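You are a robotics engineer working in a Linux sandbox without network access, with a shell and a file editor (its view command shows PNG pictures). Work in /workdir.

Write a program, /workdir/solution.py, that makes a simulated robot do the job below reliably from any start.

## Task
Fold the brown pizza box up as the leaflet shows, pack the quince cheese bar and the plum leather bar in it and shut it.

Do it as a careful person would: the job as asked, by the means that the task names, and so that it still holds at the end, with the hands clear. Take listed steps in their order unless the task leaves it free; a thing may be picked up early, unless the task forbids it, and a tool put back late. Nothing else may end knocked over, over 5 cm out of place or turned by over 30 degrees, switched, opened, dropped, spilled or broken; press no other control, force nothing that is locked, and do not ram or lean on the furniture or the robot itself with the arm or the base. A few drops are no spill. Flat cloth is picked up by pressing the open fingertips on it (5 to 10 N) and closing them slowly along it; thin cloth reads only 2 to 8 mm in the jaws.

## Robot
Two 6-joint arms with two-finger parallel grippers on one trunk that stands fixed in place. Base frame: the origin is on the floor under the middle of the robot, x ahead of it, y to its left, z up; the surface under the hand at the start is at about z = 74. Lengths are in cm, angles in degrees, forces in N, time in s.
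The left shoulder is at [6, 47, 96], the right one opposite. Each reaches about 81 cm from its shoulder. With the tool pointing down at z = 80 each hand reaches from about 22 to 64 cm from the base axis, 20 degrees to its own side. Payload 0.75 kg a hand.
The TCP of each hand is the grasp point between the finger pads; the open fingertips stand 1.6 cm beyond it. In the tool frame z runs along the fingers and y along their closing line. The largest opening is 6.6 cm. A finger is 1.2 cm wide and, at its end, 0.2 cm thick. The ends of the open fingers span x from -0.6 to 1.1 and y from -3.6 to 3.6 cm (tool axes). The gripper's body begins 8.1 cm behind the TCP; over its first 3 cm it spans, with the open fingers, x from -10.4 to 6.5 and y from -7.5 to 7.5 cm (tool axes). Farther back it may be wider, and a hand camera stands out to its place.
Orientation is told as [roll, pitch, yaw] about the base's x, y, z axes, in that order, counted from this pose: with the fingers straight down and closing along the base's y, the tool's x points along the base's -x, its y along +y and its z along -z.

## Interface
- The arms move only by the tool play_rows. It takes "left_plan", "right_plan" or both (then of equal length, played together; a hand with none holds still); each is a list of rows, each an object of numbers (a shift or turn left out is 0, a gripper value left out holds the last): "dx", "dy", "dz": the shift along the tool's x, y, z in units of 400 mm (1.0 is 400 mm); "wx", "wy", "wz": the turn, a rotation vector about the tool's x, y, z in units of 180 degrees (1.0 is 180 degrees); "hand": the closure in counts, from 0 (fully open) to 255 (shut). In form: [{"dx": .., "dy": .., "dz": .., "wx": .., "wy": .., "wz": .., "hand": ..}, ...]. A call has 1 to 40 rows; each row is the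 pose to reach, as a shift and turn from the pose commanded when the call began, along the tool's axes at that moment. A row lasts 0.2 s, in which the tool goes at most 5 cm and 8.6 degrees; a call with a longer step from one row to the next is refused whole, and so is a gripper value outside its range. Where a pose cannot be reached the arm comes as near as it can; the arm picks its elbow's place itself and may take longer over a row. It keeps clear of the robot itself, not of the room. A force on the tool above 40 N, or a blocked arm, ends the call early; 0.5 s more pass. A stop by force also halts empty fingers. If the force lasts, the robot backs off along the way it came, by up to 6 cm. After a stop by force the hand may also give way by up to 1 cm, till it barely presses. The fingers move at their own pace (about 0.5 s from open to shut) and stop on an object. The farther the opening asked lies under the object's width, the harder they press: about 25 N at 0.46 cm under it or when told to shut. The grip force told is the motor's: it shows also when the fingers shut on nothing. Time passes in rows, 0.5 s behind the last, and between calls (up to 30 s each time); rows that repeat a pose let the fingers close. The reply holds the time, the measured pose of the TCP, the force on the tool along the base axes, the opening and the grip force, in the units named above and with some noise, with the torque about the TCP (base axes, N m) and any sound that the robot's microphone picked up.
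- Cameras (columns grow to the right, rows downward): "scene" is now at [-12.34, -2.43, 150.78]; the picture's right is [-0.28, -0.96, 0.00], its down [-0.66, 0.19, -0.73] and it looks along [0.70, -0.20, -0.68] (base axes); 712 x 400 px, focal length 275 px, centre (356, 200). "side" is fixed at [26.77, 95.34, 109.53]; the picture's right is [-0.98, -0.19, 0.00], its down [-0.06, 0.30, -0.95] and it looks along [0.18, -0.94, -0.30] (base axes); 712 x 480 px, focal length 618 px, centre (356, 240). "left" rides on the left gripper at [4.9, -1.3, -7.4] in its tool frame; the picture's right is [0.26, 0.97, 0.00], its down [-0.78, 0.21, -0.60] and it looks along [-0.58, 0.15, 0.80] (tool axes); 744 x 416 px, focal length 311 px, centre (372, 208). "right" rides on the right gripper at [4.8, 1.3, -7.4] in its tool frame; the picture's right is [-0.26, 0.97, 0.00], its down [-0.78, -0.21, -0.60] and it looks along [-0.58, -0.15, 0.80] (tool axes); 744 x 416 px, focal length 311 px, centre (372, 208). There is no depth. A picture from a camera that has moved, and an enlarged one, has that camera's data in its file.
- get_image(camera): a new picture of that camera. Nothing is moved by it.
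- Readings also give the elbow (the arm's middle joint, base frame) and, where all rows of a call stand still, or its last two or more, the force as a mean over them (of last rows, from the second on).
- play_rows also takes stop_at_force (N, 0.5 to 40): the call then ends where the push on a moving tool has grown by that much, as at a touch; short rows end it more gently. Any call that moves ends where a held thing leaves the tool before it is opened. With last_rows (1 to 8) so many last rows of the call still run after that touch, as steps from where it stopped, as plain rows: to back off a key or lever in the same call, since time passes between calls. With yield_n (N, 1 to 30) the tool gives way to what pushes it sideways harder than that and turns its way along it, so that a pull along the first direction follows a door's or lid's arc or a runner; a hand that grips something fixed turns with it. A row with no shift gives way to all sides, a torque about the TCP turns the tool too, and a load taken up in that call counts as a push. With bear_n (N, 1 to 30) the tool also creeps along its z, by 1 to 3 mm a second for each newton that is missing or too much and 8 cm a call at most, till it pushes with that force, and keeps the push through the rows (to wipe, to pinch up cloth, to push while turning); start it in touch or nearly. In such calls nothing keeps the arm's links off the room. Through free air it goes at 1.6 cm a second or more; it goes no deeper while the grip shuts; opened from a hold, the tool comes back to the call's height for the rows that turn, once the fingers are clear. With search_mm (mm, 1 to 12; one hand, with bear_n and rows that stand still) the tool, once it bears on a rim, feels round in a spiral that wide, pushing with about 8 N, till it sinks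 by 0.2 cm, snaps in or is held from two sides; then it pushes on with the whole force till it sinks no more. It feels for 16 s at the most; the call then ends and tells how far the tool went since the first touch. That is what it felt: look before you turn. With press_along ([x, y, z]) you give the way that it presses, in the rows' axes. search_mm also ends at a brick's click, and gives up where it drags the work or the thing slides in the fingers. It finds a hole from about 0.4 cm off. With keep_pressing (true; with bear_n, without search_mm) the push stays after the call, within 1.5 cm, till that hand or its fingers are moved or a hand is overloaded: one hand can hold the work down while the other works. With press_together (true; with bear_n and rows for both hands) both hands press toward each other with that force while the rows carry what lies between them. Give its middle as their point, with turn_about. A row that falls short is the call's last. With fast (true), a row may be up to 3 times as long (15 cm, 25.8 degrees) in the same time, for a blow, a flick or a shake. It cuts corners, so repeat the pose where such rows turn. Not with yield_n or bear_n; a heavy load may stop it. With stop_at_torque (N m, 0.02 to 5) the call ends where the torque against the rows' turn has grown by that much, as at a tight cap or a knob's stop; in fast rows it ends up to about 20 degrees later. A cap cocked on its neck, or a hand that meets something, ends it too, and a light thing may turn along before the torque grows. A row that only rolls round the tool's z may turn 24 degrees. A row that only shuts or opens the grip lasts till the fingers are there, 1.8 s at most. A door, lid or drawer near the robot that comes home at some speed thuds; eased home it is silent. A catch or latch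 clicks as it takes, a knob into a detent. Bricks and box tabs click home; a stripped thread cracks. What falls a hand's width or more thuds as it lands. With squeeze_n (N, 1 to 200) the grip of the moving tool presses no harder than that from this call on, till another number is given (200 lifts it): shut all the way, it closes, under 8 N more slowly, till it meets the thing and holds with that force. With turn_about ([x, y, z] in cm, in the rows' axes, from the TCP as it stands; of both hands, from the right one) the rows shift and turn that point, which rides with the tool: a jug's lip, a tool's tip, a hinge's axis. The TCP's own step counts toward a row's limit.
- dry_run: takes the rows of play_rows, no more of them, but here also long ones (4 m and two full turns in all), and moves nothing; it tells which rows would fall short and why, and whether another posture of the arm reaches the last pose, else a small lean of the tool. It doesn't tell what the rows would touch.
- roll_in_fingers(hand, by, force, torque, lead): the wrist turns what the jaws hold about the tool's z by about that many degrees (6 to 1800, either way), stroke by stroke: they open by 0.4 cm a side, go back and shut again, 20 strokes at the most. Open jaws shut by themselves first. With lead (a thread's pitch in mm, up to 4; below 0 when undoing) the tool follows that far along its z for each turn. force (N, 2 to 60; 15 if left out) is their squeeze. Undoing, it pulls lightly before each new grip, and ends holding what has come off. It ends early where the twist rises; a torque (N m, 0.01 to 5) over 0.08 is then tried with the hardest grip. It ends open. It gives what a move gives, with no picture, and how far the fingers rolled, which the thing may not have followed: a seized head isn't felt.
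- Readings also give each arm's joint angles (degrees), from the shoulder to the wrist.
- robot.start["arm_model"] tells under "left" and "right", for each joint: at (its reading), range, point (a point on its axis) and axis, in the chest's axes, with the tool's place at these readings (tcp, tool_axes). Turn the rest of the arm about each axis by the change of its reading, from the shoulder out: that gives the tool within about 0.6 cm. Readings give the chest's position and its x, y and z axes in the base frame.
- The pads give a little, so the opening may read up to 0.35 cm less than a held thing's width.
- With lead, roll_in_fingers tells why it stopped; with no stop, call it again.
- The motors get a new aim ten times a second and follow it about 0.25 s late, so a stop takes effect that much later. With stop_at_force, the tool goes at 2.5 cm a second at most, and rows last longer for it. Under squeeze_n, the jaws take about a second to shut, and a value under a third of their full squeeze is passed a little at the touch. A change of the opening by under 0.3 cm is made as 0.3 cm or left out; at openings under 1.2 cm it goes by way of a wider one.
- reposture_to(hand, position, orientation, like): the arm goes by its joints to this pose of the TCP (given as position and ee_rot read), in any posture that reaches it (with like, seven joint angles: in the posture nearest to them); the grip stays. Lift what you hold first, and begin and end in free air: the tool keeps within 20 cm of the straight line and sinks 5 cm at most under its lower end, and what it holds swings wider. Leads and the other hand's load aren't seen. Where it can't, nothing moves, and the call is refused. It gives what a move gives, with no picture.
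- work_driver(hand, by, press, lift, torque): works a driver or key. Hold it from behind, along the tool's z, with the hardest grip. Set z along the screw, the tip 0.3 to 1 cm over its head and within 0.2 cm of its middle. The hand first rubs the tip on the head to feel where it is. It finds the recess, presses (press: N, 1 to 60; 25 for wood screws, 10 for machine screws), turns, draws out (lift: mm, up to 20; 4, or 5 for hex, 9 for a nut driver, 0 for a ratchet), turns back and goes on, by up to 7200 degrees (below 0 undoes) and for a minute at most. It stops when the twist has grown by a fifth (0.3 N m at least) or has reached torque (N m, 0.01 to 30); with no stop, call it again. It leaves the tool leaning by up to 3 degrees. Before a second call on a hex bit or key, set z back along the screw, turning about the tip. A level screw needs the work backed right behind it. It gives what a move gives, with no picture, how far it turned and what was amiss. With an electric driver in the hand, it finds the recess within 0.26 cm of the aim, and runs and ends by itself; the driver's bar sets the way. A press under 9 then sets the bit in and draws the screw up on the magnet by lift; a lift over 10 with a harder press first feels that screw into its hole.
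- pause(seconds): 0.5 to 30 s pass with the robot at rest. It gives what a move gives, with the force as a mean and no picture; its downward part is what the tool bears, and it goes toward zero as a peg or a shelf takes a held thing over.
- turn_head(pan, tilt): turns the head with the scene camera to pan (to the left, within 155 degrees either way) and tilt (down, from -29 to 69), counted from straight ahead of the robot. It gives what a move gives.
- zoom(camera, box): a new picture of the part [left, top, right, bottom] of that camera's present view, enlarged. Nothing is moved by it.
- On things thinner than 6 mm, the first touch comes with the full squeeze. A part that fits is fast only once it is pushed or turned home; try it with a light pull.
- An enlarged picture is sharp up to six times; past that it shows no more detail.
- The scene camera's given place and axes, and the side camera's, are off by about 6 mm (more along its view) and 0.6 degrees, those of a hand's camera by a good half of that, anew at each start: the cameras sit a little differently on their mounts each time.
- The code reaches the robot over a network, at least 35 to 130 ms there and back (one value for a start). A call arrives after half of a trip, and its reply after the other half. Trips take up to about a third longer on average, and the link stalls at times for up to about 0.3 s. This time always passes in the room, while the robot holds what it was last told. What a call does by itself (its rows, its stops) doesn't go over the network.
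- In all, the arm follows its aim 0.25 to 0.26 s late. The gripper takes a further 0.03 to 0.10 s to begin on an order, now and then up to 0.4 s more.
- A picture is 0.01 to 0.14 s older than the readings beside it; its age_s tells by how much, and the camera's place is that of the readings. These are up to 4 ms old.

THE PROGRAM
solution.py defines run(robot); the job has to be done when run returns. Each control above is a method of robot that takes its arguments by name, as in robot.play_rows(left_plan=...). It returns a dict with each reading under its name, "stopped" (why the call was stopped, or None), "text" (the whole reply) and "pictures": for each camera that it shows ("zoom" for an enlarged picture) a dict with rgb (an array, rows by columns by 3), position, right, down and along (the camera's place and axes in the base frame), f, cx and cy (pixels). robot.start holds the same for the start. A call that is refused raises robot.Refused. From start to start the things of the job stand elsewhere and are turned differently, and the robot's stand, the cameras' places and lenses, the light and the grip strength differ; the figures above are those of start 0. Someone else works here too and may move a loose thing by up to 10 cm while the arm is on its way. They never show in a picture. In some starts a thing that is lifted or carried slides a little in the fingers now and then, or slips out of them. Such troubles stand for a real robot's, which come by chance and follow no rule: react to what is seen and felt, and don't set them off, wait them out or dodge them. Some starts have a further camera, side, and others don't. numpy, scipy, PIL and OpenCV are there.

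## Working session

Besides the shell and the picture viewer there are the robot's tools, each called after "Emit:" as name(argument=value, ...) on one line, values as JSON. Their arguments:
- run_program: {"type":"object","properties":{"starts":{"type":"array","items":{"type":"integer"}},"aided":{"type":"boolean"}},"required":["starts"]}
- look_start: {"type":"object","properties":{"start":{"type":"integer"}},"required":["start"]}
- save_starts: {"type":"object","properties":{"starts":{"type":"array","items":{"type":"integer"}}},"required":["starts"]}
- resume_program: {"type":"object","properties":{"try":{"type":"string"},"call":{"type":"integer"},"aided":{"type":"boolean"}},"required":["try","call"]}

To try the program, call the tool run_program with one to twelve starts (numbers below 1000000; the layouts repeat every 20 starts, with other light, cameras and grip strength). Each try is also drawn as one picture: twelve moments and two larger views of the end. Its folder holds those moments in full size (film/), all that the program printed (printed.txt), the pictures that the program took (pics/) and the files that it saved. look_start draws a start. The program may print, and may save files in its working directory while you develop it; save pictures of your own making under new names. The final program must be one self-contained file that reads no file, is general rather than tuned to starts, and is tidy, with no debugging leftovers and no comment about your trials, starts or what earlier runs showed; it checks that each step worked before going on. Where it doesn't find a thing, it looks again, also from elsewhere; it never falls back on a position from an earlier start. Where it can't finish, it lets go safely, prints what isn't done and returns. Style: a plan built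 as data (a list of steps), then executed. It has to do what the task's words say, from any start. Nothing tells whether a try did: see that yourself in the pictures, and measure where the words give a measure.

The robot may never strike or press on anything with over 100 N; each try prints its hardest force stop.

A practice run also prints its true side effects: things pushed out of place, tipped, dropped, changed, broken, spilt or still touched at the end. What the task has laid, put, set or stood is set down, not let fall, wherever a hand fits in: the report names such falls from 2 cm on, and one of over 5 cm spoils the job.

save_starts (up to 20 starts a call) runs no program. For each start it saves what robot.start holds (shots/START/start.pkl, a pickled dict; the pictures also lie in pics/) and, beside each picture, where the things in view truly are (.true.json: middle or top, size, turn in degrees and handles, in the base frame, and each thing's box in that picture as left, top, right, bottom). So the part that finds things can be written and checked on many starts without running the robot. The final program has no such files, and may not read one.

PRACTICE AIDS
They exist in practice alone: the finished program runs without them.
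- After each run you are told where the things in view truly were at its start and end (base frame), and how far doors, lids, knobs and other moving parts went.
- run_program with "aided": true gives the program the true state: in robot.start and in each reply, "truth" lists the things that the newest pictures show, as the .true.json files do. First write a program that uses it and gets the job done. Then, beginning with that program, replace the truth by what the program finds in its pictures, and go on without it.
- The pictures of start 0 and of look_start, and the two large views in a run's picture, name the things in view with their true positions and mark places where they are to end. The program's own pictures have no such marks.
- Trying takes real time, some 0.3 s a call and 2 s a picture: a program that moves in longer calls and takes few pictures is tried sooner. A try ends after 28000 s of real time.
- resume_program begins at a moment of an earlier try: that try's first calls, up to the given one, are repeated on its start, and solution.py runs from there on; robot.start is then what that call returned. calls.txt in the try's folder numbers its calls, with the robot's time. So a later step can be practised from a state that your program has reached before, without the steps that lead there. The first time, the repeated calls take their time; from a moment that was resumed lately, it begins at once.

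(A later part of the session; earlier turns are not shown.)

```bash
cd /workdir; cat dev/job.py
```

```text
# ---------------------------------------------------------------- moves on the card
WALL, TOP, INNER, EAR_WIDE = 5.82, 0.67, 5.56, 5.3
SIDE_AT, END_AT, EAR_AT = 8.15, 8.65, 8.32
JAWS = 2 * HALF_OPEN
TAPER, BACK = 0.088, 0.418
GUARD, GUARD_HIGH = 17.8, 83.0
BODY = np.array([(-10.8, 0, -12.6), (6.1, 0, -9.6), (1.1, 7.5, -9.7), (1.1, -7.5, -9.7), (-3.4, 7.5, -12.6), (-3.4, -7.5, -12.6)])
OPEN, SHUT = 0.0, 255.0
STEEP = 54  # from this angle on, a side is pushed over by its top edge
OVER_BAR, OVER_WALL = 3.4, 8.2
# front wall, wall top, inner wall, fingertip's place on the inner wall, tilt, other fingertip's gap, push forward and down
ROLL = np.array([(0, 0, 14, 4.3, 48, 9, 0, 0), (20, 8, 27, 4.0, 48, 9, 0, 0), (50, 9, 26, 3.2, 48, 4, 0, 0), (75, 8, 22, 2.2, 44, 3, 0, 0),
                 (90, 10, 22, 1.6, 38, 2, 0, 0), (91, 35, 24, 1.3, 34, 1.3, 1, 1), (91, 62, 24, 1.0, 30, 0.6, 1, 2), (90, 84, 22, 0.8, 26, 0.2, 0, 4),
                 (90, 90, 22, 0.8, 22, 0.1, 0, 6), (90, 88, 35, 1.9, 18, 0.1, 0, 3), (90, 88, 48, 3.2, 12, 0, 0, 2), (90, 88, 60, 4.4, 6, 0, 0, 2)])
PARK = {"left": (vec(30, 38, 96), lean(-20, 0)), "right": (vec(30, -38, 96), lean(20, 0))}


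def closure(width):
    return float(np.clip(255 * (1 - width / JAWS), 0, 255))


def tool(along, closing):
    """Tool axes from the way the fingers point and the line on which they close."""
    z = unit(along)
    y = unit(closing - z * (closing @ z))
    return np.stack([np.cross(y, z), y, z], 1)


def stroke_shape(length, start, goal, anchor, steepest):
    """Rows of (tilt, width, angle) for jaws that fold a flap while one fingertip stays inside its crease."""
    def corner(angle):
        return vec(-length * cosd(angle) - 0.15 * sind(angle) - anchor, length * sind(angle) - 0.15 * cosd(angle) - 0.15)

    height, rows = max(corner(start)[1], 0.0), []
    for angle in np.arange(start, goal + 1.9, 2.0):
        edge = corner(angle)
        share = min(height / np.linalg.norm(edge), 1)
        tilt = max(0.0, np.degrees(np.arctan2(edge[1], -edge[0]) - np.arcsin(share)))
        if tilt > steepest or share > 0.95:
            break
        out, up = vec(-cosd(tilt), sind(tilt)), vec(sind(tilt), cosd(tilt))
        normal = vec(-sind(angle), -cosd(angle))
        by_edge = edge @ out - TAPER * (edge @ up)
        by_tip = (0.15 - vec(anchor, 0.15) @ normal) / max(out @ normal, 1e-3)
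        rows.append((tilt, by_edge if angle - tilt < 85 else by_tip, angle))
    return np.array(rows)


def hull_of(way):
    """The outermost points of the gripper's body all along a way."""
    return np.concatenate([tip + BODY @ axes.T for tip, axes, *_ in way])


def guard_gaps(points):
    """How far points are ahead of the robot's own body."""
    return points[:, 0] + 0.4 * np.maximum(0, points[:, 2] - GUARD_HIGH) - GUARD


def bearing(force, lever=np.zeros(3)):
    """The push of a fingertip that bears down, at a lever from the middle of the jaws."""
    return np.r_[-Z * force, np.cross(lever, -Z * force) / 100]


def stroke_stages(crease, inward, slant, length, start, goal, anchor, steepest, force, first=0.0):
    """One fingertip pins the card inside a crease while the jaws tilt and close, so that the other brings the flap over."""
    axis, upright = np.cross(Z, inward), tool(rot(inward, slant) @ -Z, inward)
    pin = crease + inward * anchor + Z * (CARD + 0.5 * abs(sind(slant)))
    shape = stroke_shape(length, start, goal, anchor, steepest)

    def pose(tilt, width, grip, up=0.0):
        lever = rot(axis, tilt) @ inward * width / 2
        return pin - lever + Z * up, rot(axis, tilt) @ upright, grip, bearing(0 if up else force, lever)

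    bite = closure(shape[0, 1] - 0.6)
    fold = [pose(t, shape[0, 1], bite) for t in np.arange(first, 0, 0.5)]
    fold += [pose(t, w, closure(w - 0.6 * min(1, (goal - a) / 30))) for t, w, a in shape]
    widths = np.r_[np.linspace(shape[-1, 1], JAWS, 7), JAWS]
    leave = [pose(shape[-1, 0], w, closure(before))[:3] + (bearing(force / 2),) for before, w in zip(widths, widths[1:])]
    leave += [pose(shape[-1, 0], JAWS, OPEN, 0.6), pose(shape[-1, 0] - 10, JAWS, OPEN, 7.0)]
    return ([pose(first, JAWS, OPEN, 0.7)], [pose(first, JAWS, OPEN, 0.3), pose(first, JAWS, OPEN, 0.05), pose(first, JAWS, OPEN)],
            [pose(first, shape[0, 1], bite)] * 4, fold + fold[-1:] * 2, leave)


def prise_stages(crease, inward, slant, tilt, goal=58):
    """Jaws take an ear by its edges, the inner fingertip in the slit beside it, and turn it up with its side."""
    axis, upright, low = np.cross(Z, inward), tool(rot(inward, slant) @ -Z, inward), Z * 0.5 * abs(sind(slant))
    bite = closure(EAR_WIDE - 0.7)

    def landing(high, grip, force=0.0):
        return crease - inward * 2.85 + low + Z * high, rot(axis, tilt) @ upright, grip, bearing(force)

    def turned(angle, grip, force, up=0.0):
        swing = rot(axis, angle)
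        middle = crease + Z * CARD / 2 + swing @ (low - inward * (3.5 if grip == OPEN else 2.95) + Z * (up - CARD / 2))
        return middle, swing @ upright, grip, bearing(force, swing @ inward * min(2.6, angle / 4))

    return ([landing(1.0, OPEN)], [landing(0.4, OPEN), landing(0.15, OPEN), landing(0.15, OPEN, 7)], [landing(0.15, bite, 7)] * 6,
            [turned(a, bite, 8) for a in np.r_[0:goal:1.2, goal, goal]] + [turned(a, bite, 4) for a in np.arange(goal, 27, -3.0)],
            [turned(28, OPEN, 0)] * 3 + [turned(25, OPEN, 0, up) for up in (0.3, 0.6, 1.0, 2.0, 4.0, 6.0)])


def edge_of(inward, angle):
    """Where the outer corner of a wall's top edge is, seen from the table under its crease."""
    return Z * CARD / 2 + (WALL * sind(angle) - CARD / 2 * cosd(angle)) * Z - (WALL * cosd(angle) + CARD / 2 * sind(angle)) * inward


def cam_pose(crease, inward, slant, angle, force=0.0, up=0.0):
    """Shut fingers, tilting inward, whose back bears on the top edge of a wall."""
    swing, deep = rot(np.cross(Z, inward), np.interp(angle, (58, 130), (0, 40))), np.interp(angle, (60, 115), (3.0, 2.0))
    axes = swing @ tool(rot(inward, slant) @ -Z, inward)
    lever = swing @ inward * (0.17 + BACK * deep) - axes[:, 2] * deep
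    push = force * rot(np.cross(Z, inward), np.interp(angle, (95, 140), (0, 75))) @ inward
    return crease + edge_of(inward, angle) - lever + Z * up, axes, SHUT, np.r_[push, np.cross(lever, push) / 100]


def clamp_stages(corner, along, inward):
    """Jaws lay a folded ear flat against its side: one fingertip pushes it round, the other backs the side from outside."""
    axes = tool(along * 0.4 - Z, inward)

    def pose(far, inner, outer, up=0.0):
        return corner + along * far + inward * (inner - outer) / 2 + Z * up, axes, closure(inner + outer)

    shut = [pose(2.9, 3.0, 0.6), pose(3.0, 2.4, 0.4), pose(3.1, 1.6, 0.3), pose(3.2, 0.9, 0.2), pose(3.2, 0.45, 0.15)]
    return ([pose(-3.0, 3.2, 1.2, 3.0)], [pose(-3.0, 3.2, 1.2), pose(2.7, 3.2, 1.2), pose(2.7, 3.2, 1.2)],
            shut + [shut[-1][:2] + (SHUT,)] * 4, [pose(3.0, inner, 0.2) for inner in (0.9, 1.6, 2.4, 3.2, 3.2)] + [pose(0.0, 3.2, 0.2), pose(-1.5, 3.2, 0.2), pose(-1.5, 3.2, 0.2, 3.0)])


def twist_stages(crease, axis, flat, start):
    """Jaws pinch a standing ear from above and turn it about its crease."""
    def pose(angle, grip, up=0.0):
        out = rot(axis, angle) @ flat
        return crease + out * 3.7 + Z * up, tool(-Z, np.cross(axis, out)), grip

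    ajar = closure(2.5)
    return ([pose(start, OPEN, 3)], [pose(start, OPEN)] + [pose(start, SHUT)] * 4,
            [pose(a, SHUT) for a in np.r_[start:150:5, 150, 150]],
            [pose(a, SHUT) for a in range(150, 89, -7)] + [pose(90, ajar)] * 3 + [pose(90, ajar, 3.5)])


def carry_stages(source, target, tilt, cant, clear):
    """Jaws take a bar by its long sides and set it down elsewhere; places are (x, y, yaw, height of what it lies on)."""
    def pose(place, high, grip):
        return vec(place[0], place[1], TABLE + high), rot(Z, place[2]) @ rot(X, cant) @ lean(0, tilt), grip

    low, ajar, far = 0.35 + 0.5 * sind(tilt) + 2.3 * abs(sind(cant)), closure(BAR_WIDE + 0.9), np.linalg.norm((target - source)[:2])
    before = source + np.r_[(target - source)[:2], wrap(target[2] - source[2]), 0] * max(0, 1 - 18 / max(far, 1))
    level = OVER_BAR if far > 18 else clear
    return ([pose(source, 10, OPEN), pose(source, max(clear, 5), OPEN)], [pose(source, source[3] + low, OPEN)] + [pose(source, source[3] + low, SHUT)] * 6,
            [pose(source, level, SHUT), pose(before, level, SHUT)], [pose(before, clear, SHUT), pose(target, clear, SHUT)],
            [pose(target, target[3] + low - 0.15, SHUT)] * 2, [pose(target, target[3] + low - 0.15, ajar)] * 3 + [pose(target, 10, ajar)])


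# ---------------------------------------------------------------- the job
# Where the box has to lie (x, y, yaw) for the arms to reach each fold, and how far off it may be.
STATIONS = {"far side": (vec(32.5, 2, 4), vec(2.6, 3, 4)), "far side, over": (vec(33, 2, 4), vec(1.8, 3, 4)),
            "near side": (vec(38.2, -3, 8), vec(2.2, 2.5, 4)), "near side, over": (vec(38, -3, 7), vec(2.5, 3, 5)),
            "ears": (vec(35, 1, 0), vec(1.8, 3, 3.5)), "walls": (vec(35, 1, 0), vec(3, 4, 4.5)),
            "near wing": (vec(38, -14.5, -4), vec(2, 2.5, 4)), "lid": (vec(35.5, -12, 6.5), vec(2, 3, 3.5))}
WORK_AREA = np.array([(15, -29), (52.5, -29), (52.5, 60), (15, 60)])
ROLL_LANE = np.array([(27, -40), (43.5, -40), (43.5, 0), (27, 0)])
OTHER = {"left": "right", "right": "left"}
SEATS = {QUINCE: 2.8, PLUM: -2.8}


class Job:
    """What is known of the box and the bars, and the moves that fold and pack them."""

    def __init__(self, robot):
        self.hands = Hands(robot)
        self.pose, self.angles, self.bars = None, dict.fromkeys(PANELS, 0.0), {}
        self.scene, self.scene_error, self.table, self.room = None, np.zeros(6), None, None
        self.unsure, self.goes = set(), Counter()
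        self.calibrated = self.locked = self.raised = self.troubled = False

    def at(self, u, v, z=0.0):
        origin, axes = frame(self.pose)
        return origin + axes @ vec(u, v, z)

    def way(self, u, v, z=0.0):
        return rot(Z, self.pose[2]) @ vec(u, v, z)

    def expect(self, angles):
        """Notes the angles at which a move should leave some panels; the next look measures them anew."""
        self.angles.update(angles)
        self.unsure.update(angles)

    def earlier(self, what):
        """How often this was tried before."""
        self.goes[what] += 1
        return self.goes[what] - 1

    # ------------------------------------------------------------ getting about
    def ease(self, name, stages):
        """How far the arm stays from its joints' limits, a straight wrist, the robot's body and what stands on the table."""
        arm, way = self.hands.arms[name], [pose for stage in stages for pose in stage]
        joints = [arm.inverse(tip - axes @ TIP, axes) for tip, axes, *_ in way]
        if any(q is None for q in joints) or np.abs(np.diff(joints, axis=0)).max(initial=0) > 120:
            return -99
        body = hull_of(way)
        tcp, axes = arm.forward(arm.motors_for(joints[guard_gaps(body).argmin() // len(BODY)]))
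        own = min(10 * guard_gaps(hull_of([(tcp + axes @ TIP, axes)])).min(),
                  *(min(margin(q), q[4] + 0.01 * (180 - abs(q[5]))) for q in joints))
        return own - 60 if own < 4 else min(own, 5 * on_map(self.room, body - 0.2 * (body[:, 2:] - TABLE) * X).min())

    def either(self, name, stages):
        """The stages with the hand one way round or the other, whichever is easier."""
        turned = [[(tip, axes @ rot(Z, 180), *rest) for tip, axes, *rest in stage] for stage in stages]
        return max(stages, turned, key=lambda s: self.ease(name, s))

    def travel(self, clear=9.0, **goals):
        """Takes hands up, across and down to poses (tip, axes, closure)."""
        h, top = self.hands, TABLE + clear
        low = {name: h.straight(name, [(h.goal(name)[0] * (1, 1, 0) + Z * top, None, None)])
               for name in goals if h.goal(name)[0][2] < top - 0.5}
        if low:
            h.play(low)
        for name in goals:
            if h.arms[name].lost:
                h.reposture(name, *h.goal(name))
        h.swing(**{name: (tip + Z * max(0, top - tip[2]), axes, grip) for name, (tip, axes, grip, *_) in goals.items()})
        low = {name: h.straight(name, [goal], pace=2.5) for name, goal in goals.items() if goal[0][2] < top}
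        if low:
            h.play(low)

    def approach(self, name, stages, within=0.08, held=False):
        """Takes a hand to the first of the stages, the easier way round, and gives the others."""
        above, *rest = self.either(name, stages)
        self.travel(**{name: above[0]})
        self.hands.settle(name, within=within)
        if not held:
            self.confirm()
        return rest

    def park(self, *names):
        away = [name for name in names or PARK if np.linalg.norm(self.hands.goal(name)[0] - PARK[name][0]) > 1]
        if away:
            self.travel(**{name: PARK[name] + (OPEN,) for name in away})

    def back_off(self):
        """After a mishap: opens the jaws where they are and draws the hands out along their fingers."""
        h, self.troubled = self.hands, True
        for name in h.arms:
            tip, axes = h.tip(name)
            ajar = closure(h.opening(name) + 1.5)
            if tip[2] < TABLE + 15:
                with suppress(Failed, h.robot.Refused):
                    h.move(name, *[(tip, axes, ajar)] * 3, (tip - axes[:, 2] * 4 + Z, axes, ajar), pace=1.0)

    # ------------------------------------------------------------ looking
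    def zoom(self, points, border):
        """An enlarged picture from the head that holds these points."""
        around = (points[:, None] + border * np.array([X, -X, Y, -Y])).reshape(-1, 3)
        pixels, size = project(self.scene, around), vec(*self.scene["rgb"].shape[1::-1])
        half = size * min(0.5, (np.ptp(pixels, axis=0) / size).max() / 2)
        middle = np.clip((pixels.min(0) + pixels.max(0)) / 2, half, size - half)
        reply = self.hands.call("zoom", camera="scene", box=np.r_[middle - half, middle + half].astype(int).tolist())
        return shifted(reply["pictures"]["zoom"], self.scene_error)

    def zoom_on_box(self, border=3.0):
        return self.zoom(np.concatenate(panel_outlines(self.pose, self.angles) + panel_outlines(self.pose, {})), border)

    def look(self):
        """Measures the box's pose and folds; where they don't fit the picture, it looks wider and doubts every fold."""
        for border, swing in ((3, 14), (3, 6), (14, 45), (3, 6), (3, 6)):
            view, before = self.zoom_on_box(border), self.pose
            note_look(self, view)
            self.pose, angles, misfit = measure_box(view, self.pose, self.angles, self.unsure, range(-swing, swing + 1, 2))
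            note_seen(self, angles, misfit)
            if border < 10 and misfit < 0.02 and apart(self.pose, before) < 3:
< truncated lines 272-623 >
...ght")
        self.lift("left")
        self.park("left")
        h.move("right", *tuck, pace=1.2, spin=3)
        show(h, "tucked", "right")
        self.seat_tabs()
        self.leave_front()

    # ------------------------------------------------------------ the back wall and the lid's rim
    def raise_back(self):
        """Lifts the lid by its flap till the back wall stands, and lays it back, where it stays a little off the table."""
        h = self.hands

        def pose(slope, back=0.0, width=0.0):
            along = self.way(0, cosd(max(slope, 35)), sind(max(slope, 35)))
            tip = self.at(0, END_AT + 22.1 * cosd(slope), 22.1 * sind(slope) + CARD / 2) + along * (2.3 + back)
            return tip, tool(-along, np.cross(self.way(1, 0), along)), closure(width)

        self.bring("walls")
        self.take_front()
        h.move("right", *[self.on_front(pitch=max(0.0, 12 - 0.55 * self.angles["back wall"]))] * 2, spin=4)
        self.expect({"back wall": 10, "lid": 0, "lid flap": 8})
        take, up, down, leave = self.approach("left", [
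            [pose(13, 8, JAWS)], [pose(13, 0, JAWS)] + [pose(13)] * 5, [pose(slope) for slope in range(16, 95, 4)],
            [pose(slope) for slope in range(90, 1, -4)], [pose(14)] + [pose(14, 0, 4)] * 4 + [pose(14, 7, 4)]], 0.3, held=True)
        h.move("left", *take, squeeze_n=8)
        show(h, "on flap", "left")
        h.move("right", self.on_front(), self.on_front(force=8), spin=4)
        if not 0.15 < h.opening("left") < 0.6:
            raise Failed("the flap is not between the fingers")
        h.move("left", *up, pace=2)
        show(h, "back up", "left")
        self.raised = h.opening("left") > 0.15
        h.move("left", *down, pace=2)
        h.move("left", *leave)
        self.leave_front()

    def fold_rim(self, sign):
        """Folds a wing (sign 1 or -1) or the flap (0): a finger goes under it, the other hand holds the lid, the finger goes round."""
        h, part = self.hands, SIDES[sign] + "lid wing" if sign else "lid flap"
        self.bring("near wing" if sign < 0 else "lid")
        crease, out = (self.at(7.7 * sign, 26.4, CARD / 2), self.way(sign, 0)) if sign else (self.at(0, 30.65, CARD / 2), self.way(0, 1))
        axes = lean(self.pose[2] - 90, 45, -90 * sign if sign else 180)

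        def pose(angle, force=0.0, back=0.0, up=0.0, width=0.0):
            lever, radius = self.way(0, 1, -1) * width * 0.354, np.interp(angle, (10, 60), (4.3 if sign else 3.4, 3.6))
            push = force * (Z * cosd(angle + 9) - out * sind(angle + 9))
            tip = crease + radius * (out * cosd(angle) + Z * sind(angle)) + self.way(0, back, up)
            return tip - lever, axes, closure(width), np.r_[push, np.cross(lever, push) / 100]

        wide, goal = JAWS * abs(sign), min(172, (167 if sign else 138) + 5 * self.earlier(part))
        self.take_front()
        h.move("right", self.on_front(pitch=max(0.0, (14 - self.angles["back wall"]) * 0.55)), spin=2)
        self.expect({part: 92 if sign else 74})
        self.travel(clear=12, left=pose(7, back=6, up=0.3, width=wide))
        h.settle("left", within=0.15, rounds=2)
        h.move("left", pose(7, width=wide), pace=1.5, squeeze_n=8)
        show(h, "under", "left")
        h.move("right", self.on_front(), spin=2)
        self.leave_front()
        pin = [(self.at(-1.3 * sign, END_AT + 13 * cosd(slope), 0.5 + 13 * sind(slope)), lean(self.pose[2] + 90, 28), closure(5))
               for slope in (25, 12, 0)]
        self.travel(clear=12, right=pin[0])
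        h.move("right", *pin[1:], pin[2] + (bearing(18),), pace=0.8)
        h.move("left", *[pose(a, 2.5, width=wide) for a in range(10, 81, 7)],
               *[pose(a, 3.0, width=wide * max(0, (104 - a) / 24)) for a in range(80, 129, 6)])
        show(h, "at 128", "left", "right")
        h.settle("left", within=0.4, rounds=2)
        h.move("left", *[pose(a, 3.0 + max(0, a - 150) / 6) for a in np.r_[128:goal:6, goal, goal]])
        h.settle("left", within=0.5, rounds=2)
        show(h, "over", "left")
        h.arms["left"].trim = np.zeros(6)
        h.move("left", *[pose(a, (a - 60) / 30) for a in np.r_[goal:59:-12]], pose(60, 0, 5, 2), pose(60, 0, 7, 8))
        h.move("right", *pin[::-1], pace=1.5)

    # ------------------------------------------------------------ the bars
    def carry_way(self, source, target, clear, wanted=15):
        """The first of the right hand's ways to take a bar from one place to another that is easy enough, else the easiest; and its ease."""
        on_card, best = drawn(panel_outlines(self.pose, self.angles)), (None, -999)
        cants, tilts = ((0, 12, -12), (0, 12, 24, 36)) if clear < WALL else ((0,), (0, 12, 24))
        for cant, tilt, a, b in product(cants, tilts, (0, 180), (0, 180)):
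            ends = [np.r_[place[:2], place[2] + turned, CARD * on_map(on_card, place[None])[0]] for place, turned in ((source, a), (target, b))]
            way = self.either("right", carry_stages(*ends, tilt, cant, clear))
            best = max(best, (way, self.ease("right", way)), key=lambda choice: choice[1])
            if best[1] > wanted:
                break
        return best

    def holds_bar(self):
        return abs(self.hands.opening("right") - BAR_WIDE) < 0.4

    def carry(self, name, target, clear):
        """Takes a bar to a place; from above it, the hand's camera first checks that it is still where it was seen."""
        h, wanted = self.hands, 15 + 6 * self.earlier((name, "grip"))
        for _ in range(3):
            (above, *_), _ = self.carry_way(self.bar(name), target, clear, wanted)
            self.travel(right=above[1])
            h.settle("right", within=0.15)
            place, score = search_bar(h.picture("right"), name, self.bar(name), 11, 0.2)
            note_bar(self, name, place, score)
            if score < 0.4:
                raise Failed(f"the {name} is not where it was")
            if np.linalg.norm((place - self.bar(name))[:2]) < 1.2 and abs(wrap(2 * (place - self.bar(name))[2])) < 20:
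                break
            self.bars[name] = place
        (above, take, lift, across, lower, leave), _ = self.carry_way(self.bar(name), target, clear, wanted)
        h.move("right", above[1], *take, pace=1.2, squeeze_n=6)
        self.goes[name, "grip"] = 0
        for leg, pace in ((lift, 2.5), (across, 2.0), (lower, 1.0)):
            show(h, "carry", "right")
            if not self.holds_bar():
                raise Failed(f"the {name} is not between the fingers")
            try:
                h.move("right", *leg, pace=pace)
            except Failed:
                if self.holds_bar() and leg is not lower:
                    h.move("right", *lift[::-1], take[-1], pace=1.5)
                raise
        show(h, "put", "right")
        h.move("right", *leave, pace=1.5)

    def room_needed(self):
        """How far each cell of the map is from where the box will lie or slide."""
        poses = [self.pose + (STATIONS["walls"][0] - self.pose) * t for t in np.linspace(0, 1, 9)]
        swept = drawn([outline for pose in poses for outline in panel_outlines(pose, self.angles)])
        return np.minimum(distance_to(swept) - 3, distance_to(drawn([WORK_AREA] if self.locked else [WORK_AREA, ROLL_LANE])))

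    def in_the_way(self):
        free = self.room_needed()
        return [name for name in BAR_HUES if free[drawn([oblong(self.bar(name), BAR_LONG, BAR_WIDE)])].min() <= 0]

    def is_clear(self):
        self.find_bars()
        return not self.in_the_way()

    def within_reach(self, place):
        return self.carry_way(place, STATIONS["lid"][0] + (2.8, 0, 90), OVER_WALL)[1] > 6

    def set_aside(self, name):
        """Moves a bar to the nearest free place on the table from which it can be packed."""
        source, others = self.bar(name), [oblong(self.bar(other), BAR_LONG, BAR_WIDE) for other in BAR_HUES if other != name]
        free = (self.room_needed() > 0.5) & (distance_to(~self.table) > 2.5) & (distance_to(drawn(others)) > 3) & (self.room > 5)
        places = [vec(*place) for place in product(range(30, 64, 2), range(-45, -8), (0, 90))]
        places = [place for place in places if on_map(free, np.r_[oblong(place, BAR_LONG, BAR_WIDE), oblong(place, 3, BAR_WIDE)]).all()]
        for place in sorted(places, key=lambda place: np.linalg.norm(place[:2] - source[:2]) + 0.3 * np.linalg.norm(place[:2] - (35, -35)))[:120:3]:
            if self.carry_way(place, place, OVER_BAR)[1] > 15 and self.within_reach(place) and self.carry_way(source, place, OVER_BAR)[1] > 5:
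                return self.carry(name, place, OVER_BAR)
        raise Failed(f"there is no free place for the {name}")

    def clear_away(self):
        self.set_aside(max(self.in_the_way(), key=lambda name: self.bar(name)[0]))

    def pack(self, name):
        self.bring("lid")
        if self.within_reach(self.bar(name)):
            self.carry(name, np.r_[self.at(SEATS[name], 0.3)[:2], self.pose[2] + 90], OVER_WALL)
        else:
            self.set_aside(name)

    def packed(self, name):
        self.find_bars()
        origin, axes = frame(self.pose)
        return (np.abs((oblong(self.bar(name), BAR_LONG, BAR_WIDE) - origin[:2]) @ axes[:2, :2]) < (7.6, 7.6)).all()

    # ------------------------------------------------------------ the lid
    def on_lid(self, wall, lid, far):
        """The left fingertips' pose against the lid's outer face, far from its crease."""
        tip = self.at(0, END_AT, CARD / 2) + WALL * self.heading(wall) + far * self.heading(wall + lid) + 0.5 * self.heading(wall + lid - 90)
        return tip, lean(self.pose[2] - 90, 45, 180), SHUT

    def on_flap(self, lid, flap, back=0.0):
        """The right fingertips' pose against the flap's outer face."""
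        tip = self.at(0, END_AT, CARD / 2 + WALL) + 16.17 * self.heading(90 + lid) + 2.8 * self.heading(90 + lid + flap)
        return tip + 0.3 * self.heading(lid + flap) + self.way(0, -back, back / 3), lean(self.pose[2] + 90, 50), SHUT

    def heading(self, angle):
        return self.way(0, cosd(angle), sind(angle))

    def shut_lid(self):
        """One hand pushes the lid over while the other tucks its flap in behind the front wall."""
        h = self.hands
        self.bring("lid")
        self.take_front()
        h.move("right", self.on_front(force=6))
        self.expect({"back wall": 90, "lid": 64})
        tip, axes, _ = self.on_lid(3, 0, 14)
        self.travel(clear=13, left=(tip + self.way(0, 6), axes, SHUT))
        for pose in [self.on_lid(wall, 0, 14) for wall in range(3, 90, 14)]: h.move("left", pose, pace=1.5); show(h, 'dq '+F1(h.motors('left')-h.arms['left'].aim)+' q '+F0(h.motors('left')), 'left') #TMP
        h.move("left", *[self.on_lid(90, lid, 14) for lid in range(0, 13, 4)], pace=1.5) #TMP
        show(h, "up", "left")
        self.leave_front(4.6)
        h.move("right", (self.at(0, -16, 9), lean(self.pose[2] + 90, 30), SHUT))
        self.travel(right=self.on_flap(64, 70, 5))
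        h.move("left", *[self.on_lid(90, lid, 14 - lid / 30) for lid in range(16, 65, 4)], pace=1.5)
        show(h, "low", "left", "right")
        view = self.zoom_on_box()
        note_look(self, view)
        self.pose = fit_box(view, self.pose, self.angles, (12, 6, 3, 3), ("back wall", "lid", "lid flap"))[0]
        note_seen(self, self.angles, 0)
        self.expect({"back wall": 90, "lid": 90, "lid flap": 90})
        h.play({"left": h.straight("left", [self.on_lid(90, 64, 11.9)]), "right": h.straight("right", [self.on_flap(64, 70, 2)])})
        h.settle("left", "right", within=0.15, rounds=2)
        h.move("right", *[self.on_flap(64, flap) for flap in range(70, 105, 8)], pace=1.0)
        show(h, "pushed", "left", "right")
        lids = range(66, 79, 2)
        h.play({"left": h.straight("left", [self.on_lid(90, lid, 11.9) for lid in lids]),
                "right": h.straight("right", [self.on_flap(lid, 102) for lid in lids])})
        show(h, "in", "left", "right")
        h.move("right", self.on_flap(78, 102, 6), pace=1.0)
        h.move("left", *[self.on_lid(90, lid, 11.9) for lid in (80, 82, 84, 86, 88, 89, 89, 89)])
        show(h, "shut", "left")
        h.move("left", *[self.on_lid(90, lid, 11.9) for lid in (87, 84, 80, 60)], pace=1.0)


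# ---------------------------------------------------------------- the plan
Step = namedtuple("Step", "what act done goes")
SIDE_DONE, EAR_DONE = 83, 87


def folded(least, *parts):
    return lambda job: all(job.angles[part] >= least for part in parts)


CLEAR = Step("move the bars out of the way", Job.clear_away, Job.is_clear, 6)
PLAN = [
    Step("find the flat box", Job.find_box, lambda job: job.room is not None, 2),
    Step("measure the arms against it", Job.calibrate, lambda job: job.calibrated, 3),
    CLEAR,
    Step("fold the far side up", lambda job: job.fold_side(1), lambda job: job.stands("far side"), 12),
    Step("fold the near side up", lambda job: job.fold_side(-1), lambda job: job.stands("near side"), 12),
    Step("turn the back ears in", lambda job: job.fold_ears(1), folded(EAR_DONE, "far back ear", "near back ear"), 4),
    Step("lift the end of the inner wall", Job.lift_inner_wall, folded(9, "inner wall"), 4),
    CLEAR,
    Step("turn the front ears in", lambda job: job.fold_ears(-1), folded(EAR_DONE, "far front ear", "near front ear"), 4),
    Step("roll the front wall over the ears and lock its tabs", Job.fold_front, lambda job: job.locked, 1),
    Step("fold the back wall up", Job.raise_back, lambda job: job.raised, 3),
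    CLEAR,
    Step("fold the near wing", lambda job: job.fold_rim(-1), folded(86, "near lid wing"), 3),
    Step("fold the far wing", lambda job: job.fold_rim(1), folded(86, "far lid wing"), 3),
    Step("fold the flap", lambda job: job.fold_rim(0), folded(55, "lid flap"), 3),
    Step("pack the " + QUINCE, lambda job: job.pack(QUINCE), lambda job: job.packed(QUINCE), 5),
    Step("pack the " + PLUM, lambda job: job.pack(PLUM), lambda job: job.packed(PLUM), 5),
    Step("shut the lid", Job.shut_lid, folded(85, "back wall", "lid"), 1),
]


def carry_out(job, step):
    """Repeats a step, with a look after each go, till it is seen to be done; tells whether it is."""
    for go in range(step.goes + 1):
        try:
            if job.calibrated and (go or job.unsure):
                job.park()
                job.look()
            if step.done(job):
                return True
            if go < step.goes:
                mark(job, step)
                step.act(job)
        except (Failed, job.hands.robot.Refused) as trouble:
            print(f"Could not {step.what} at this go: {trouble}")
            job.back_off()
    return False


def run(robot):
    job = Job(robot)
    for k, step in enumerate(PLAN):
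        if not carry_out(job, step):
            print("Not done: " + "; ".join(later.what for later in PLAN[k:] if later is not CLEAR))
            return
    print("The box is folded, packed and shut.")
```

```bash
cd /workdir; sed -n 268,630p dev/job.py
```

```text
            note_look(self, view)
            self.pose, angles, misfit = measure_box(view, self.pose, self.angles, self.unsure, range(-swing, swing + 1, 2))
            note_seen(self, angles, misfit)
            if border < 10 and misfit < 0.02 and apart(self.pose, before) < 3:
                self.angles, self.unsure = angles, set()
                return
            if border > 10:
                self.unsure.update(part for part in PANELS if part.split()[-1] in RANGES)
        raise Failed("the box does not look as it should")

    def confirm(self):
        """Makes sure that the box still lies where a hand is about to touch it."""
        view = self.zoom_on_box()
        here, _, stayed = fit_box(view, self.pose, self.angles, (4, 3))
        there, _, moved = fit_box(view, Evidence(view).locate(self.pose, self.angles, range(-15, 16, 3)), self.angles, (10, 5, 3))
        note_confirm(self, view, here, stayed, there, moved)
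        if moved > max(40, 1.15 * stayed + 10) and apart(there, self.pose) > 1.2:
            raise Failed("the box has been moved")

    def find_box(self):
        h = self.hands
        for name in PARK:
            h.reposture(name, *PARK[name])
        for pan, tilt in ((8, 56), (8, 45), (35, 50), (-20, 50)):
            h.call("turn_head", pan=pan, tilt=tilt)
            self.scene = h.picture("scene")
            self.pose, score = search_blank(self.scene)
            if score > 0.4:
                return self.survey()
        raise Failed("no flat box is in sight")

    def survey(self):
        """Finds the bars and maps the table around them and the box."""
        view = self.find_bars()
        known = [oblong(place, BAR_LONG + 1, BAR_WIDE + 1) for place in self.bars.values() if place is not None]
        self.table, self.room = map_table(view, known + panel_outlines(self.pose, self.angles))

    def find_bars(self):
        view = shifted(self.hands.picture("scene"), self.scene_error)
        for name in BAR_HUES:
            place, score = search_bar(view, name, vec(45, -10), 36, 0.4)
            self.bars[name] = place if score > 0.3 else None
            note_bar(self, name, place, score)
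        return view

    def bar(self, name):
        """Where a bar lies; if the head does not see it, the right hand's camera looks from above."""
        for x, y in product((36, 50, 27), (-12, -30)):
            if self.bars[name] is None:
                over = self.either("right", [[(vec(x, y, TABLE + 18), lean(60, 15), OPEN)]])
                if self.ease("right", over) > 5:
                    self.travel(clear=18, right=over[0][0])
                    place, score = search_bar(self.hands.picture("right"), name, vec(x, y), 20, 0.3)
                    self.bars[name] = place if score > 0.4 else None
        if self.bars[name] is None:
            raise Failed(f"the {name} is not in sight")
        return self.bars[name]

    def viewpoints(self, name, count):
        """Poses from which a hand's camera sees much of the blank, with the joints set as differently as the work will set them."""
        arm, chance, poses = self.hands.arms[name], np.random.default_rng(self.earlier("viewpoints")), []
        rim = rim_points(placements(self.pose, {}), silhouette(self.scene, placements(self.pose, {}))[0])
        for k in range(8000):
            tip = vec(chance.uniform(24, 50), chance.uniform(-20, 20) + self.pose[1] / 2 - 6 * arm.side, TABLE + chance.uniform(6, 11))
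            axes = lean(arm.side * chance.uniform(30, 100), chance.uniform(0, 45), chance.uniform(-100, 100))
            view, body = mounted(arm.mount, tip - axes @ TIP, axes), hull_of([(tip, axes)])
            seen = in_view(view, rim, 30) & (np.linalg.norm(rim - view["position"], axis=1) < 32)
            if seen.mean() > 0.4 - k / 40000 and body[:, 0].min() > 22 and body[:, 2].min() > TABLE + 5:
                if self.ease(name, [[(tip, axes)]]) > 16 and on_map(self.room, tip[None])[0] > 8:
                    poses.append((tip, axes, OPEN))
            if len(poses) == count:
                return sorted(poses, key=lambda pose: arm.motors_at(*pose[:2])[5])
        raise Failed(f"the {name} hand cannot look at the box")

    def calibrate(self):
        """Measures the arms' joint errors and the cameras' places against the flat blank."""
        h, sights, mounts = self.hands, [], {}
        self.park()
        self.scene_error = np.zeros(6)
        self.pose = search_blank(h.picture("scene"))[0]
        self.pose = self.pose + fit_outline(self.zoom_on_box(), self.pose, {}, [0.6] * 6, (3, 3, 5), (25, 15, 8, 4, 4))[0][6:]
        self.align_scene()
        for name, arm in h.arms.items():
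            pictures = []
            for pose in self.viewpoints(name, 10):
                h.swing(**{name: pose})
                view = h.picture(name)
                pictures.append(view)
                x, info, count = fit_outline(view, self.pose, {}, (2, 2, 2, 5, 5, 5), [1e-3] * 3, (60, 60, 40, 40, 25, 15, 8, 5, 4, 4))
                spread = np.linalg.inv(info[:6, :6]) + np.diag([0.05] * 3 + [0.1] * 3) ** 2
                note_sight(self, name, x, count, spread)
                if count > 60:
                    sights.append((name, h.motors(name), shifted(view, x), np.linalg.cholesky(np.linalg.inv(spread)).T))
            mounts[name] = fit_mount(arm.mount, pictures)
            self.park(name)
            self.confirm()
        self.pose, misses = fit_arms(h.arms, sights, mounts, self.pose)
        note_fit(self, sights, mounts, misses)
        agreed = Counter(sight[0] for sight, miss in zip(sights, misses) if np.linalg.norm(miss[:3]) < 0.5)
        if min(agreed[name] for name in h.arms) < 6:
            raise Failed("the hands' pictures do not agree")
        self.align_scene()
        self.survey()
        self.calibrated = True

    def align_scene(self):
        """Corrects the head camera's place so that it shows the flat blank at its pose."""
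        self.scene_error = np.zeros(6)
        self.scene_error = fit_outline(self.zoom_on_box(), self.pose, {}, [0.8] * 6, [1e-3] * 3, (25, 15, 8, 4, 4))[0][:6]

    # ------------------------------------------------------------ holding and shifting the box
    def pad(self, name, u, v, pose=None):
        """The pose of open fingers that rest on the flat card."""
        pose = self.pose if pose is None else pose
        origin, axes = frame(pose)
        return origin + axes @ vec(u, v, CARD + 0.25), lean(pose[2] + 90 * self.hands.arms[name].side, 30)

    def hold(self, force, **pads):
        h = self.hands
        self.travel(**{name: (tip + Z * 1.2, axes, OPEN) for name, (tip, axes) in pads.items()})
        h.settle(*pads, within=0.15, rounds=2)
        self.confirm()
        h.play({name: h.straight(name, [(tip, axes, OPEN), (tip, axes, OPEN, bearing(force))], pace=0.5)
                for name, (tip, axes) in pads.items()})

    def steady(self, name, force=12.0):
        """Holds the blank down at that hand's end."""
        self.hold(force, **{name: self.pad(name, 0, 18 if name == "left" else -16)})

    def lift(self, *names):
        h = self.hands
        h.play({name: h.straight(name, [(h.tip(name)[0] + Z * up, None, None) for up in (0.3, 3.0)]) for name in names})

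    def drag(self, target):
        """Slides the blank under both hands' fingertips."""
        h, start, force = self.hands, self.pose, 6.0
        target = start + (target - start) * min(1.0, 40 / (abs(target[2] - start[2]) + 1e-6))
        choices = {"left": [(0, 18), (4, 18), (0, 12), (4, 12), (4, 25), (-4, 12), (8, 12)],
                   "right": [(0, -12), (4, -12), (0, -17), (4, -17), (0, -6), (4, -6), (-4, -12), (-4, -17), (8, -6)]}

        def ease(name, spot):
            pads = [self.pad(name, *spot, pose) for pose in (start, target)]
            return min(15, self.ease(name, [pads, [(tip + Z * 9, axes) for tip, axes in pads]]))

        spots = {name: max(spots, key=lambda spot: ease(name, spot)) for name, spots in choices.items()}
        ways = {name: [self.pad(name, *spot)] for name, spot in spots.items()}
        self.hold(force, **{name: way[0] for name, way in ways.items()})
        n = int(max(np.linalg.norm((target - start)[:2]), abs(target[2] - start[2]) / 3) / 0.7) + 1
        for t in np.arange(1, n + 1) / n:
            for name, way in ways.items():
                tip, axes = self.pad(name, *spots[name], start + (target - start) * t)
                way.append((tip, axes, OPEN, bearing(force) + np.r_[unit(tip - way[-1][0]) * force * 0.5, 0, 0, 0]))
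        self.pose = target
        h.play({name: h.straight(name, way[1:] + way[-1:]) for name, way in ways.items()})
        show(h, "dragged", "left", "right")
        self.lift(*spots)

    def on_front(self, width=0.0, lean_out=0.0, force=0.0, pitch=0.0, up=0.0):
        """The right hand's pose astride the rolled front wall, with the box pitched about its front edge."""
        swing, flip = rot(self.way(1, 0), pitch), np.sign(self.hands.goal("right")[1][:, 1] @ self.way(0, 1))
        tip = self.at(0, -END_AT, up) + swing @ self.way(0, 0.33, 2.2)
        return tip, swing @ rot(self.way(1, 0), lean_out) @ tool(-Z, self.way(0, flip)), closure(width), bearing(force)

    def take_front(self):
        h, tip = self.hands, self.at(0, 0.33 - END_AT, 2.2)
        down, = self.approach("right", [[(tip + Z * up, tool(-Z, self.way(0, 1)), closure(3.5))] for up in (6, 0)], 0.15)
        h.move("right", *down, *[self.on_front()] * 4, pace=2, squeeze_n=200)
        show(h, "taken", "right")
        if not 0.6 < h.opening("right") < 1.3:
            raise Failed("the front wall is not between the fingers")

    def leave_front(self, up=7.0):
        self.hands.move("right", *[self.on_front(3.0)] * 3, self.on_front(3.0, up=up))

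    def shift(self, target):
        """Takes the box by its front wall and slides it."""
        self.take_front()
        start, way = self.pose, []
        n = int(max(np.linalg.norm((target - start)[:2]), abs(target[2] - start[2]) / 2.5) / 1.2) + 2
        for t in np.arange(n + 1) / n:
            self.pose = start + (target - start) * t
            way.append(self.on_front(pitch=3, up=0.5))
        self.hands.move("right", *way, *[self.on_front(force=3)] * 2, spin=2.5)
        self.leave_front()

    def bring(self, station):
        """Moves the box to a station unless it lies there; after a mishap, nearer to the station's middle."""
        (target, leeway), share = STATIONS[station], 0.4 if self.troubled else 1.0
        self.troubled = False
        for _ in range(5):
            if (np.abs(self.pose - target) < leeway * share).all():
                return
            (self.shift if self.locked else self.drag)(target)
            self.park()
            self.look()
            share = 1.0
        raise Failed("the box does not follow the hands")

    # ------------------------------------------------------------ the sides and their ears
    def stroke(self, name, stages, squeeze):
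        h = self.hands
        press, bite, fold, leave = self.approach(name, stages)
        h.move(name, *press, pace=0.3)
        h.move(name, *bite, squeeze_n=squeeze)
        show(h, "bite", name)
        h.move(name, *fold, spin=3)
        show(h, "fold", name)
        h.move(name, *leave, jolts=1)

    def prise(self, name, crease, inward, slant):
        h = self.hands
        for _ in range(3):
            tilt = (-1.5, -2.4, -0.7)[self.earlier((name, "prise")) % 3]
            press, bite, fold, leave = self.approach(name, prise_stages(crease, inward, slant, tilt))
            h.move(name, *press, pace=0.3)
            h.move(name, *bite, squeeze_n=20)
            show(h, "bite", name)
            if h.opening(name) > EAR_WIDE - 0.23:
                try:
                    return h.move(name, *fold, spin=3, jolts=2)
                finally:
                    show(h, "fold", name)
                    h.move(name, *leave, jolts=1)
            h.move(name, press[1], press[1], press[0])

    def crush(self, name, crease, inward, slant, start, goal):
        """Takes a side so far over that it springs back to upright."""
        h, flip = self.hands, np.eye(3)

        def pose(angle, force=0.0, up=0.0):
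            tip, axes, *rest = cam_pose(crease, inward, slant, angle, force, up)
            return tip, axes @ flip, *rest

        def reached():
            tip, axes = h.tip(name)
            normal = unit(axes[:, 1] * np.sign(axes[:, 1] @ inward) + BACK * axes[:, 2])
            return min(range(100, 175), key=lambda a: abs((crease + edge_of(inward, a) - tip) @ normal - 0.16))

        over = [pose(start - 11)] + [pose(a, (a - start) / 12) for a in np.arange(start, 138, 4.0)]
        over, = self.approach(name, [[pose(start - 11, 0, 4)], over], 0.3)
        flip = pose(start - 11)[1].T @ over[0][1]
        h.move(name, *over, pace=1.0)
        with suppress(Failed):
            for go in range(3):
                extra = 0.0
                if go and reached() < goal:
                    h.move(name, pose(122, 3), pose(136, 5), pace=1.0)
                while reached() < goal and extra < 22 and np.linalg.norm(h.reply[name + "_ft_force"]) < 35.5:
                    extra += np.clip((36 - np.linalg.norm(h.reply[name + "_ft_force"])) / 4, 0.7, 3)
                    h.move(name, *[pose(min(goal + 1, 138 + extra), 6 + extra)] * 2)
                show(h, f"crushed {extra:.0f} a{reached()}", name)
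        h.move(name, *[pose(a, (a - 85) / 20) for a in range(reached(), 84, -6)], pose(80), pose(80, 0, 4))

    def fold_side(self, sign):
        """One go at a side: the first lifts it off the table, the next ones bend it further and further over."""
        part, name = SIDES[sign] + "side", "left" if sign > 0 else "right"
        self.bring(part if self.angles[part] < STEEP else part + ", over")
        start, inward = self.angles[part], self.way(-sign, 0)
        if start < 12:
            self.expect({part: 25})
            self.hold(12, **{OTHER[name]: self.pad(OTHER[name], 0, -4 * sign)})
            self.prise(name, self.at(sign * SIDE_AT, sign * 10.6), inward, 14 if sign > 0 else 20)
            self.lift(OTHER[name])
        elif start < STEEP:
            # The head sees the far side face on from 30 to 50 degrees; a stroke bears too low a guess, but not too high a one.
            least = start - 2 if sign < 0 else min(start, 35)
            anchor = min(JAWS - (WALL * cosd(least) + (0.15 - TAPER * WALL) * sind(least)) - 0.6, 5.2)
            start = min(start, least + 5)
            self.expect({part: start + 16})
            self.stroke(name, stroke_stages(self.at(sign * SIDE_AT, sign * 6.3), inward, 6 if sign > 0 else 20, WALL, start, 152, anchor, 52, 12), 6)
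        else:
            self.expect({part: 86, **{SIDES[sign] + ear: -15 for ear in ENDS.values()}})
            self.steady(OTHER[name])
            self.crush(name, self.at(sign * SIDE_AT, sign * 4), inward, 10 if sign > 0 else 15, start, 151 + 2 * min(self.earlier(part), 2))
            self.lift(OTHER[name])

    def stands(self, part):
        return self.goes[part] > 0 and self.angles[part] >= SIDE_DONE

    def fold_ears(self, end):
        """One go at both ears of an end: the first turns them in, the next lays them flat against their sides."""
        h, name = self.hands, "left" if end > 0 else "right"
        self.bring("ears")
        self.steady(OTHER[name])
        for sign in (-1, 1):
            part = SIDES[sign] + ENDS[end]
            start = self.angles[part]
            if start < 55:
                self.expect({part: 77})
                pinch, fold, leave = self.approach(name, twist_stages(self.at(sign * SIDE_AT, end * EAR_AT, 4.3), Z * sign * end, self.way(0, end), start), 0.2)
                h.move(name, *pinch, pace=2, squeeze_n=25)
                h.move(name, *fold)
                show(h, "twisted", name)
                h.move(name, *leave, spin=7.5)
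            elif start < EAR_DONE:
                self.expect({part: 93})
                push, shut, leave = self.approach(name, clamp_stages(self.at(sign * SIDE_AT, end * EAR_AT, 3.8), self.way(0, -end), self.way(-sign, 0)), 0.15)
                h.move(name, *push, pace=1.0, squeeze_n=15)
                h.move(name, *shut)
                show(h, "clamped", name)
                h.move(name, *leave, pace=1.2)
        self.lift(OTHER[name])

    # ------------------------------------------------------------ the front wall
    def lift_inner_wall(self):
        """Bends the inner wall's end off the table, so that a fingertip gets under it later."""
        self.bring("walls")
        self.expect({"inner wall": 14})
        first = (-2.3, -3.3, -1.5)[self.earlier("inner wall") % 3]
        self.stroke("right", stroke_stages(self.at(0, -END_AT - WALL - TOP), self.way(0, 1), 0, INNER, 0, 60, 0.25, 45, 8, first), 10)

    def roll_way(self):
        """Jaws that roll the front wall over: one fingertip pushes the inner wall round, the other backs the front wall."""
        upright = tool(-Z, self.way(0, 1))

        def pose(tip, tilt, width, push=(0, 0)):
            axes = rot(self.way(1, 0), tilt) @ upright
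            lever, force = axes[:, 1] * width / 2, self.way(0, *push)
            return self.at(0, tip[0] - END_AT, tip[1] + CARD / 2) - lever, axes, closure(width), np.r_[force, np.cross(lever, force) / 100]

        def heading(angle):
            return vec(-cosd(angle), sind(angle))

        way = [pose(vec(-13.5, 0.3), 48, 0), pose(vec(-11.2, 0.4), 48, 0)]
        for t in np.arange(0.2, len(ROLL) - 0.99, 0.2):
            wall, top, inner, along, tilt, gap, forward, down = (np.interp(t, np.arange(len(ROLL)), column) for column in ROLL.T)
            slope = wall + top + inner
            tip = WALL * heading(wall) + TOP * heading(wall + top) + along * heading(slope) + CARD / 2 * heading(slope - 90)
            span = (tip[0] + CARD / 2 + gap) / cosd(tilt)
            way.append(pose(tip, tilt, np.clip(span, 0, JAWS * np.clip(t - 2, 0, 1)), (forward, -down)))
        return way[:1], way[1:42], way[42:]

    def seat_tabs(self):
        """Pinches the rolled wall and rocks the jaws: one way they lift the tabs over the base, the other way they drag them into the slots."""
        h, clicks = self.hands, self.hands.clicks
        for go, force in enumerate((10, 14, 20) * 3):
            if go % 3 == 0:
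                h.move("right", *[self.on_front(width, -4, up=-0.7) for width in (0,) * min(go, 2) + (2.4, 1.8, 1.2, 0, 0, 0)], pace=0.5)
                show(h, "pinched", "right")
            h.move("right", self.on_front(0, 8, up=-0.7), self.on_front(0, 8, up=-0.7), self.on_front(0, 3, up=-0.7), spin=2)
            show(h, "rock up", "right")
            for lean_out in (-3, -9):
                h.move("right", *[self.on_front(0, lean_out, force * (h.opening("right") < 1.15), up=-0.7)] * 2, spin=2)
                show(h, f"rock {lean_out}", "right")
                if h.clicks - clicks >= 2:
                    self.locked = True
                    return h.move("right", self.on_front(0, 0, 4, up=-0.7), spin=2)

    def fold_front(self):
        h = self.hands
        self.bring("walls")
        self.expect({"front wall": 90, "wall top": 80, "inner wall": 101})
        self.hold(15, left=self.pad("left", 0, 2))
        rise, tuck = self.approach("right", self.roll_way(), 0.15)
        h.move("right", *rise, pace=1.2, spin=3, squeeze_n=200)
        show(h, "risen", "right")
        self.lift("left")
        self.park("left")
        h.move("right", *tuck, pace=1.2, spin=3)
        show(h, "tucked", "right")
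        self.seat_tabs()
        self.leave_front()
```

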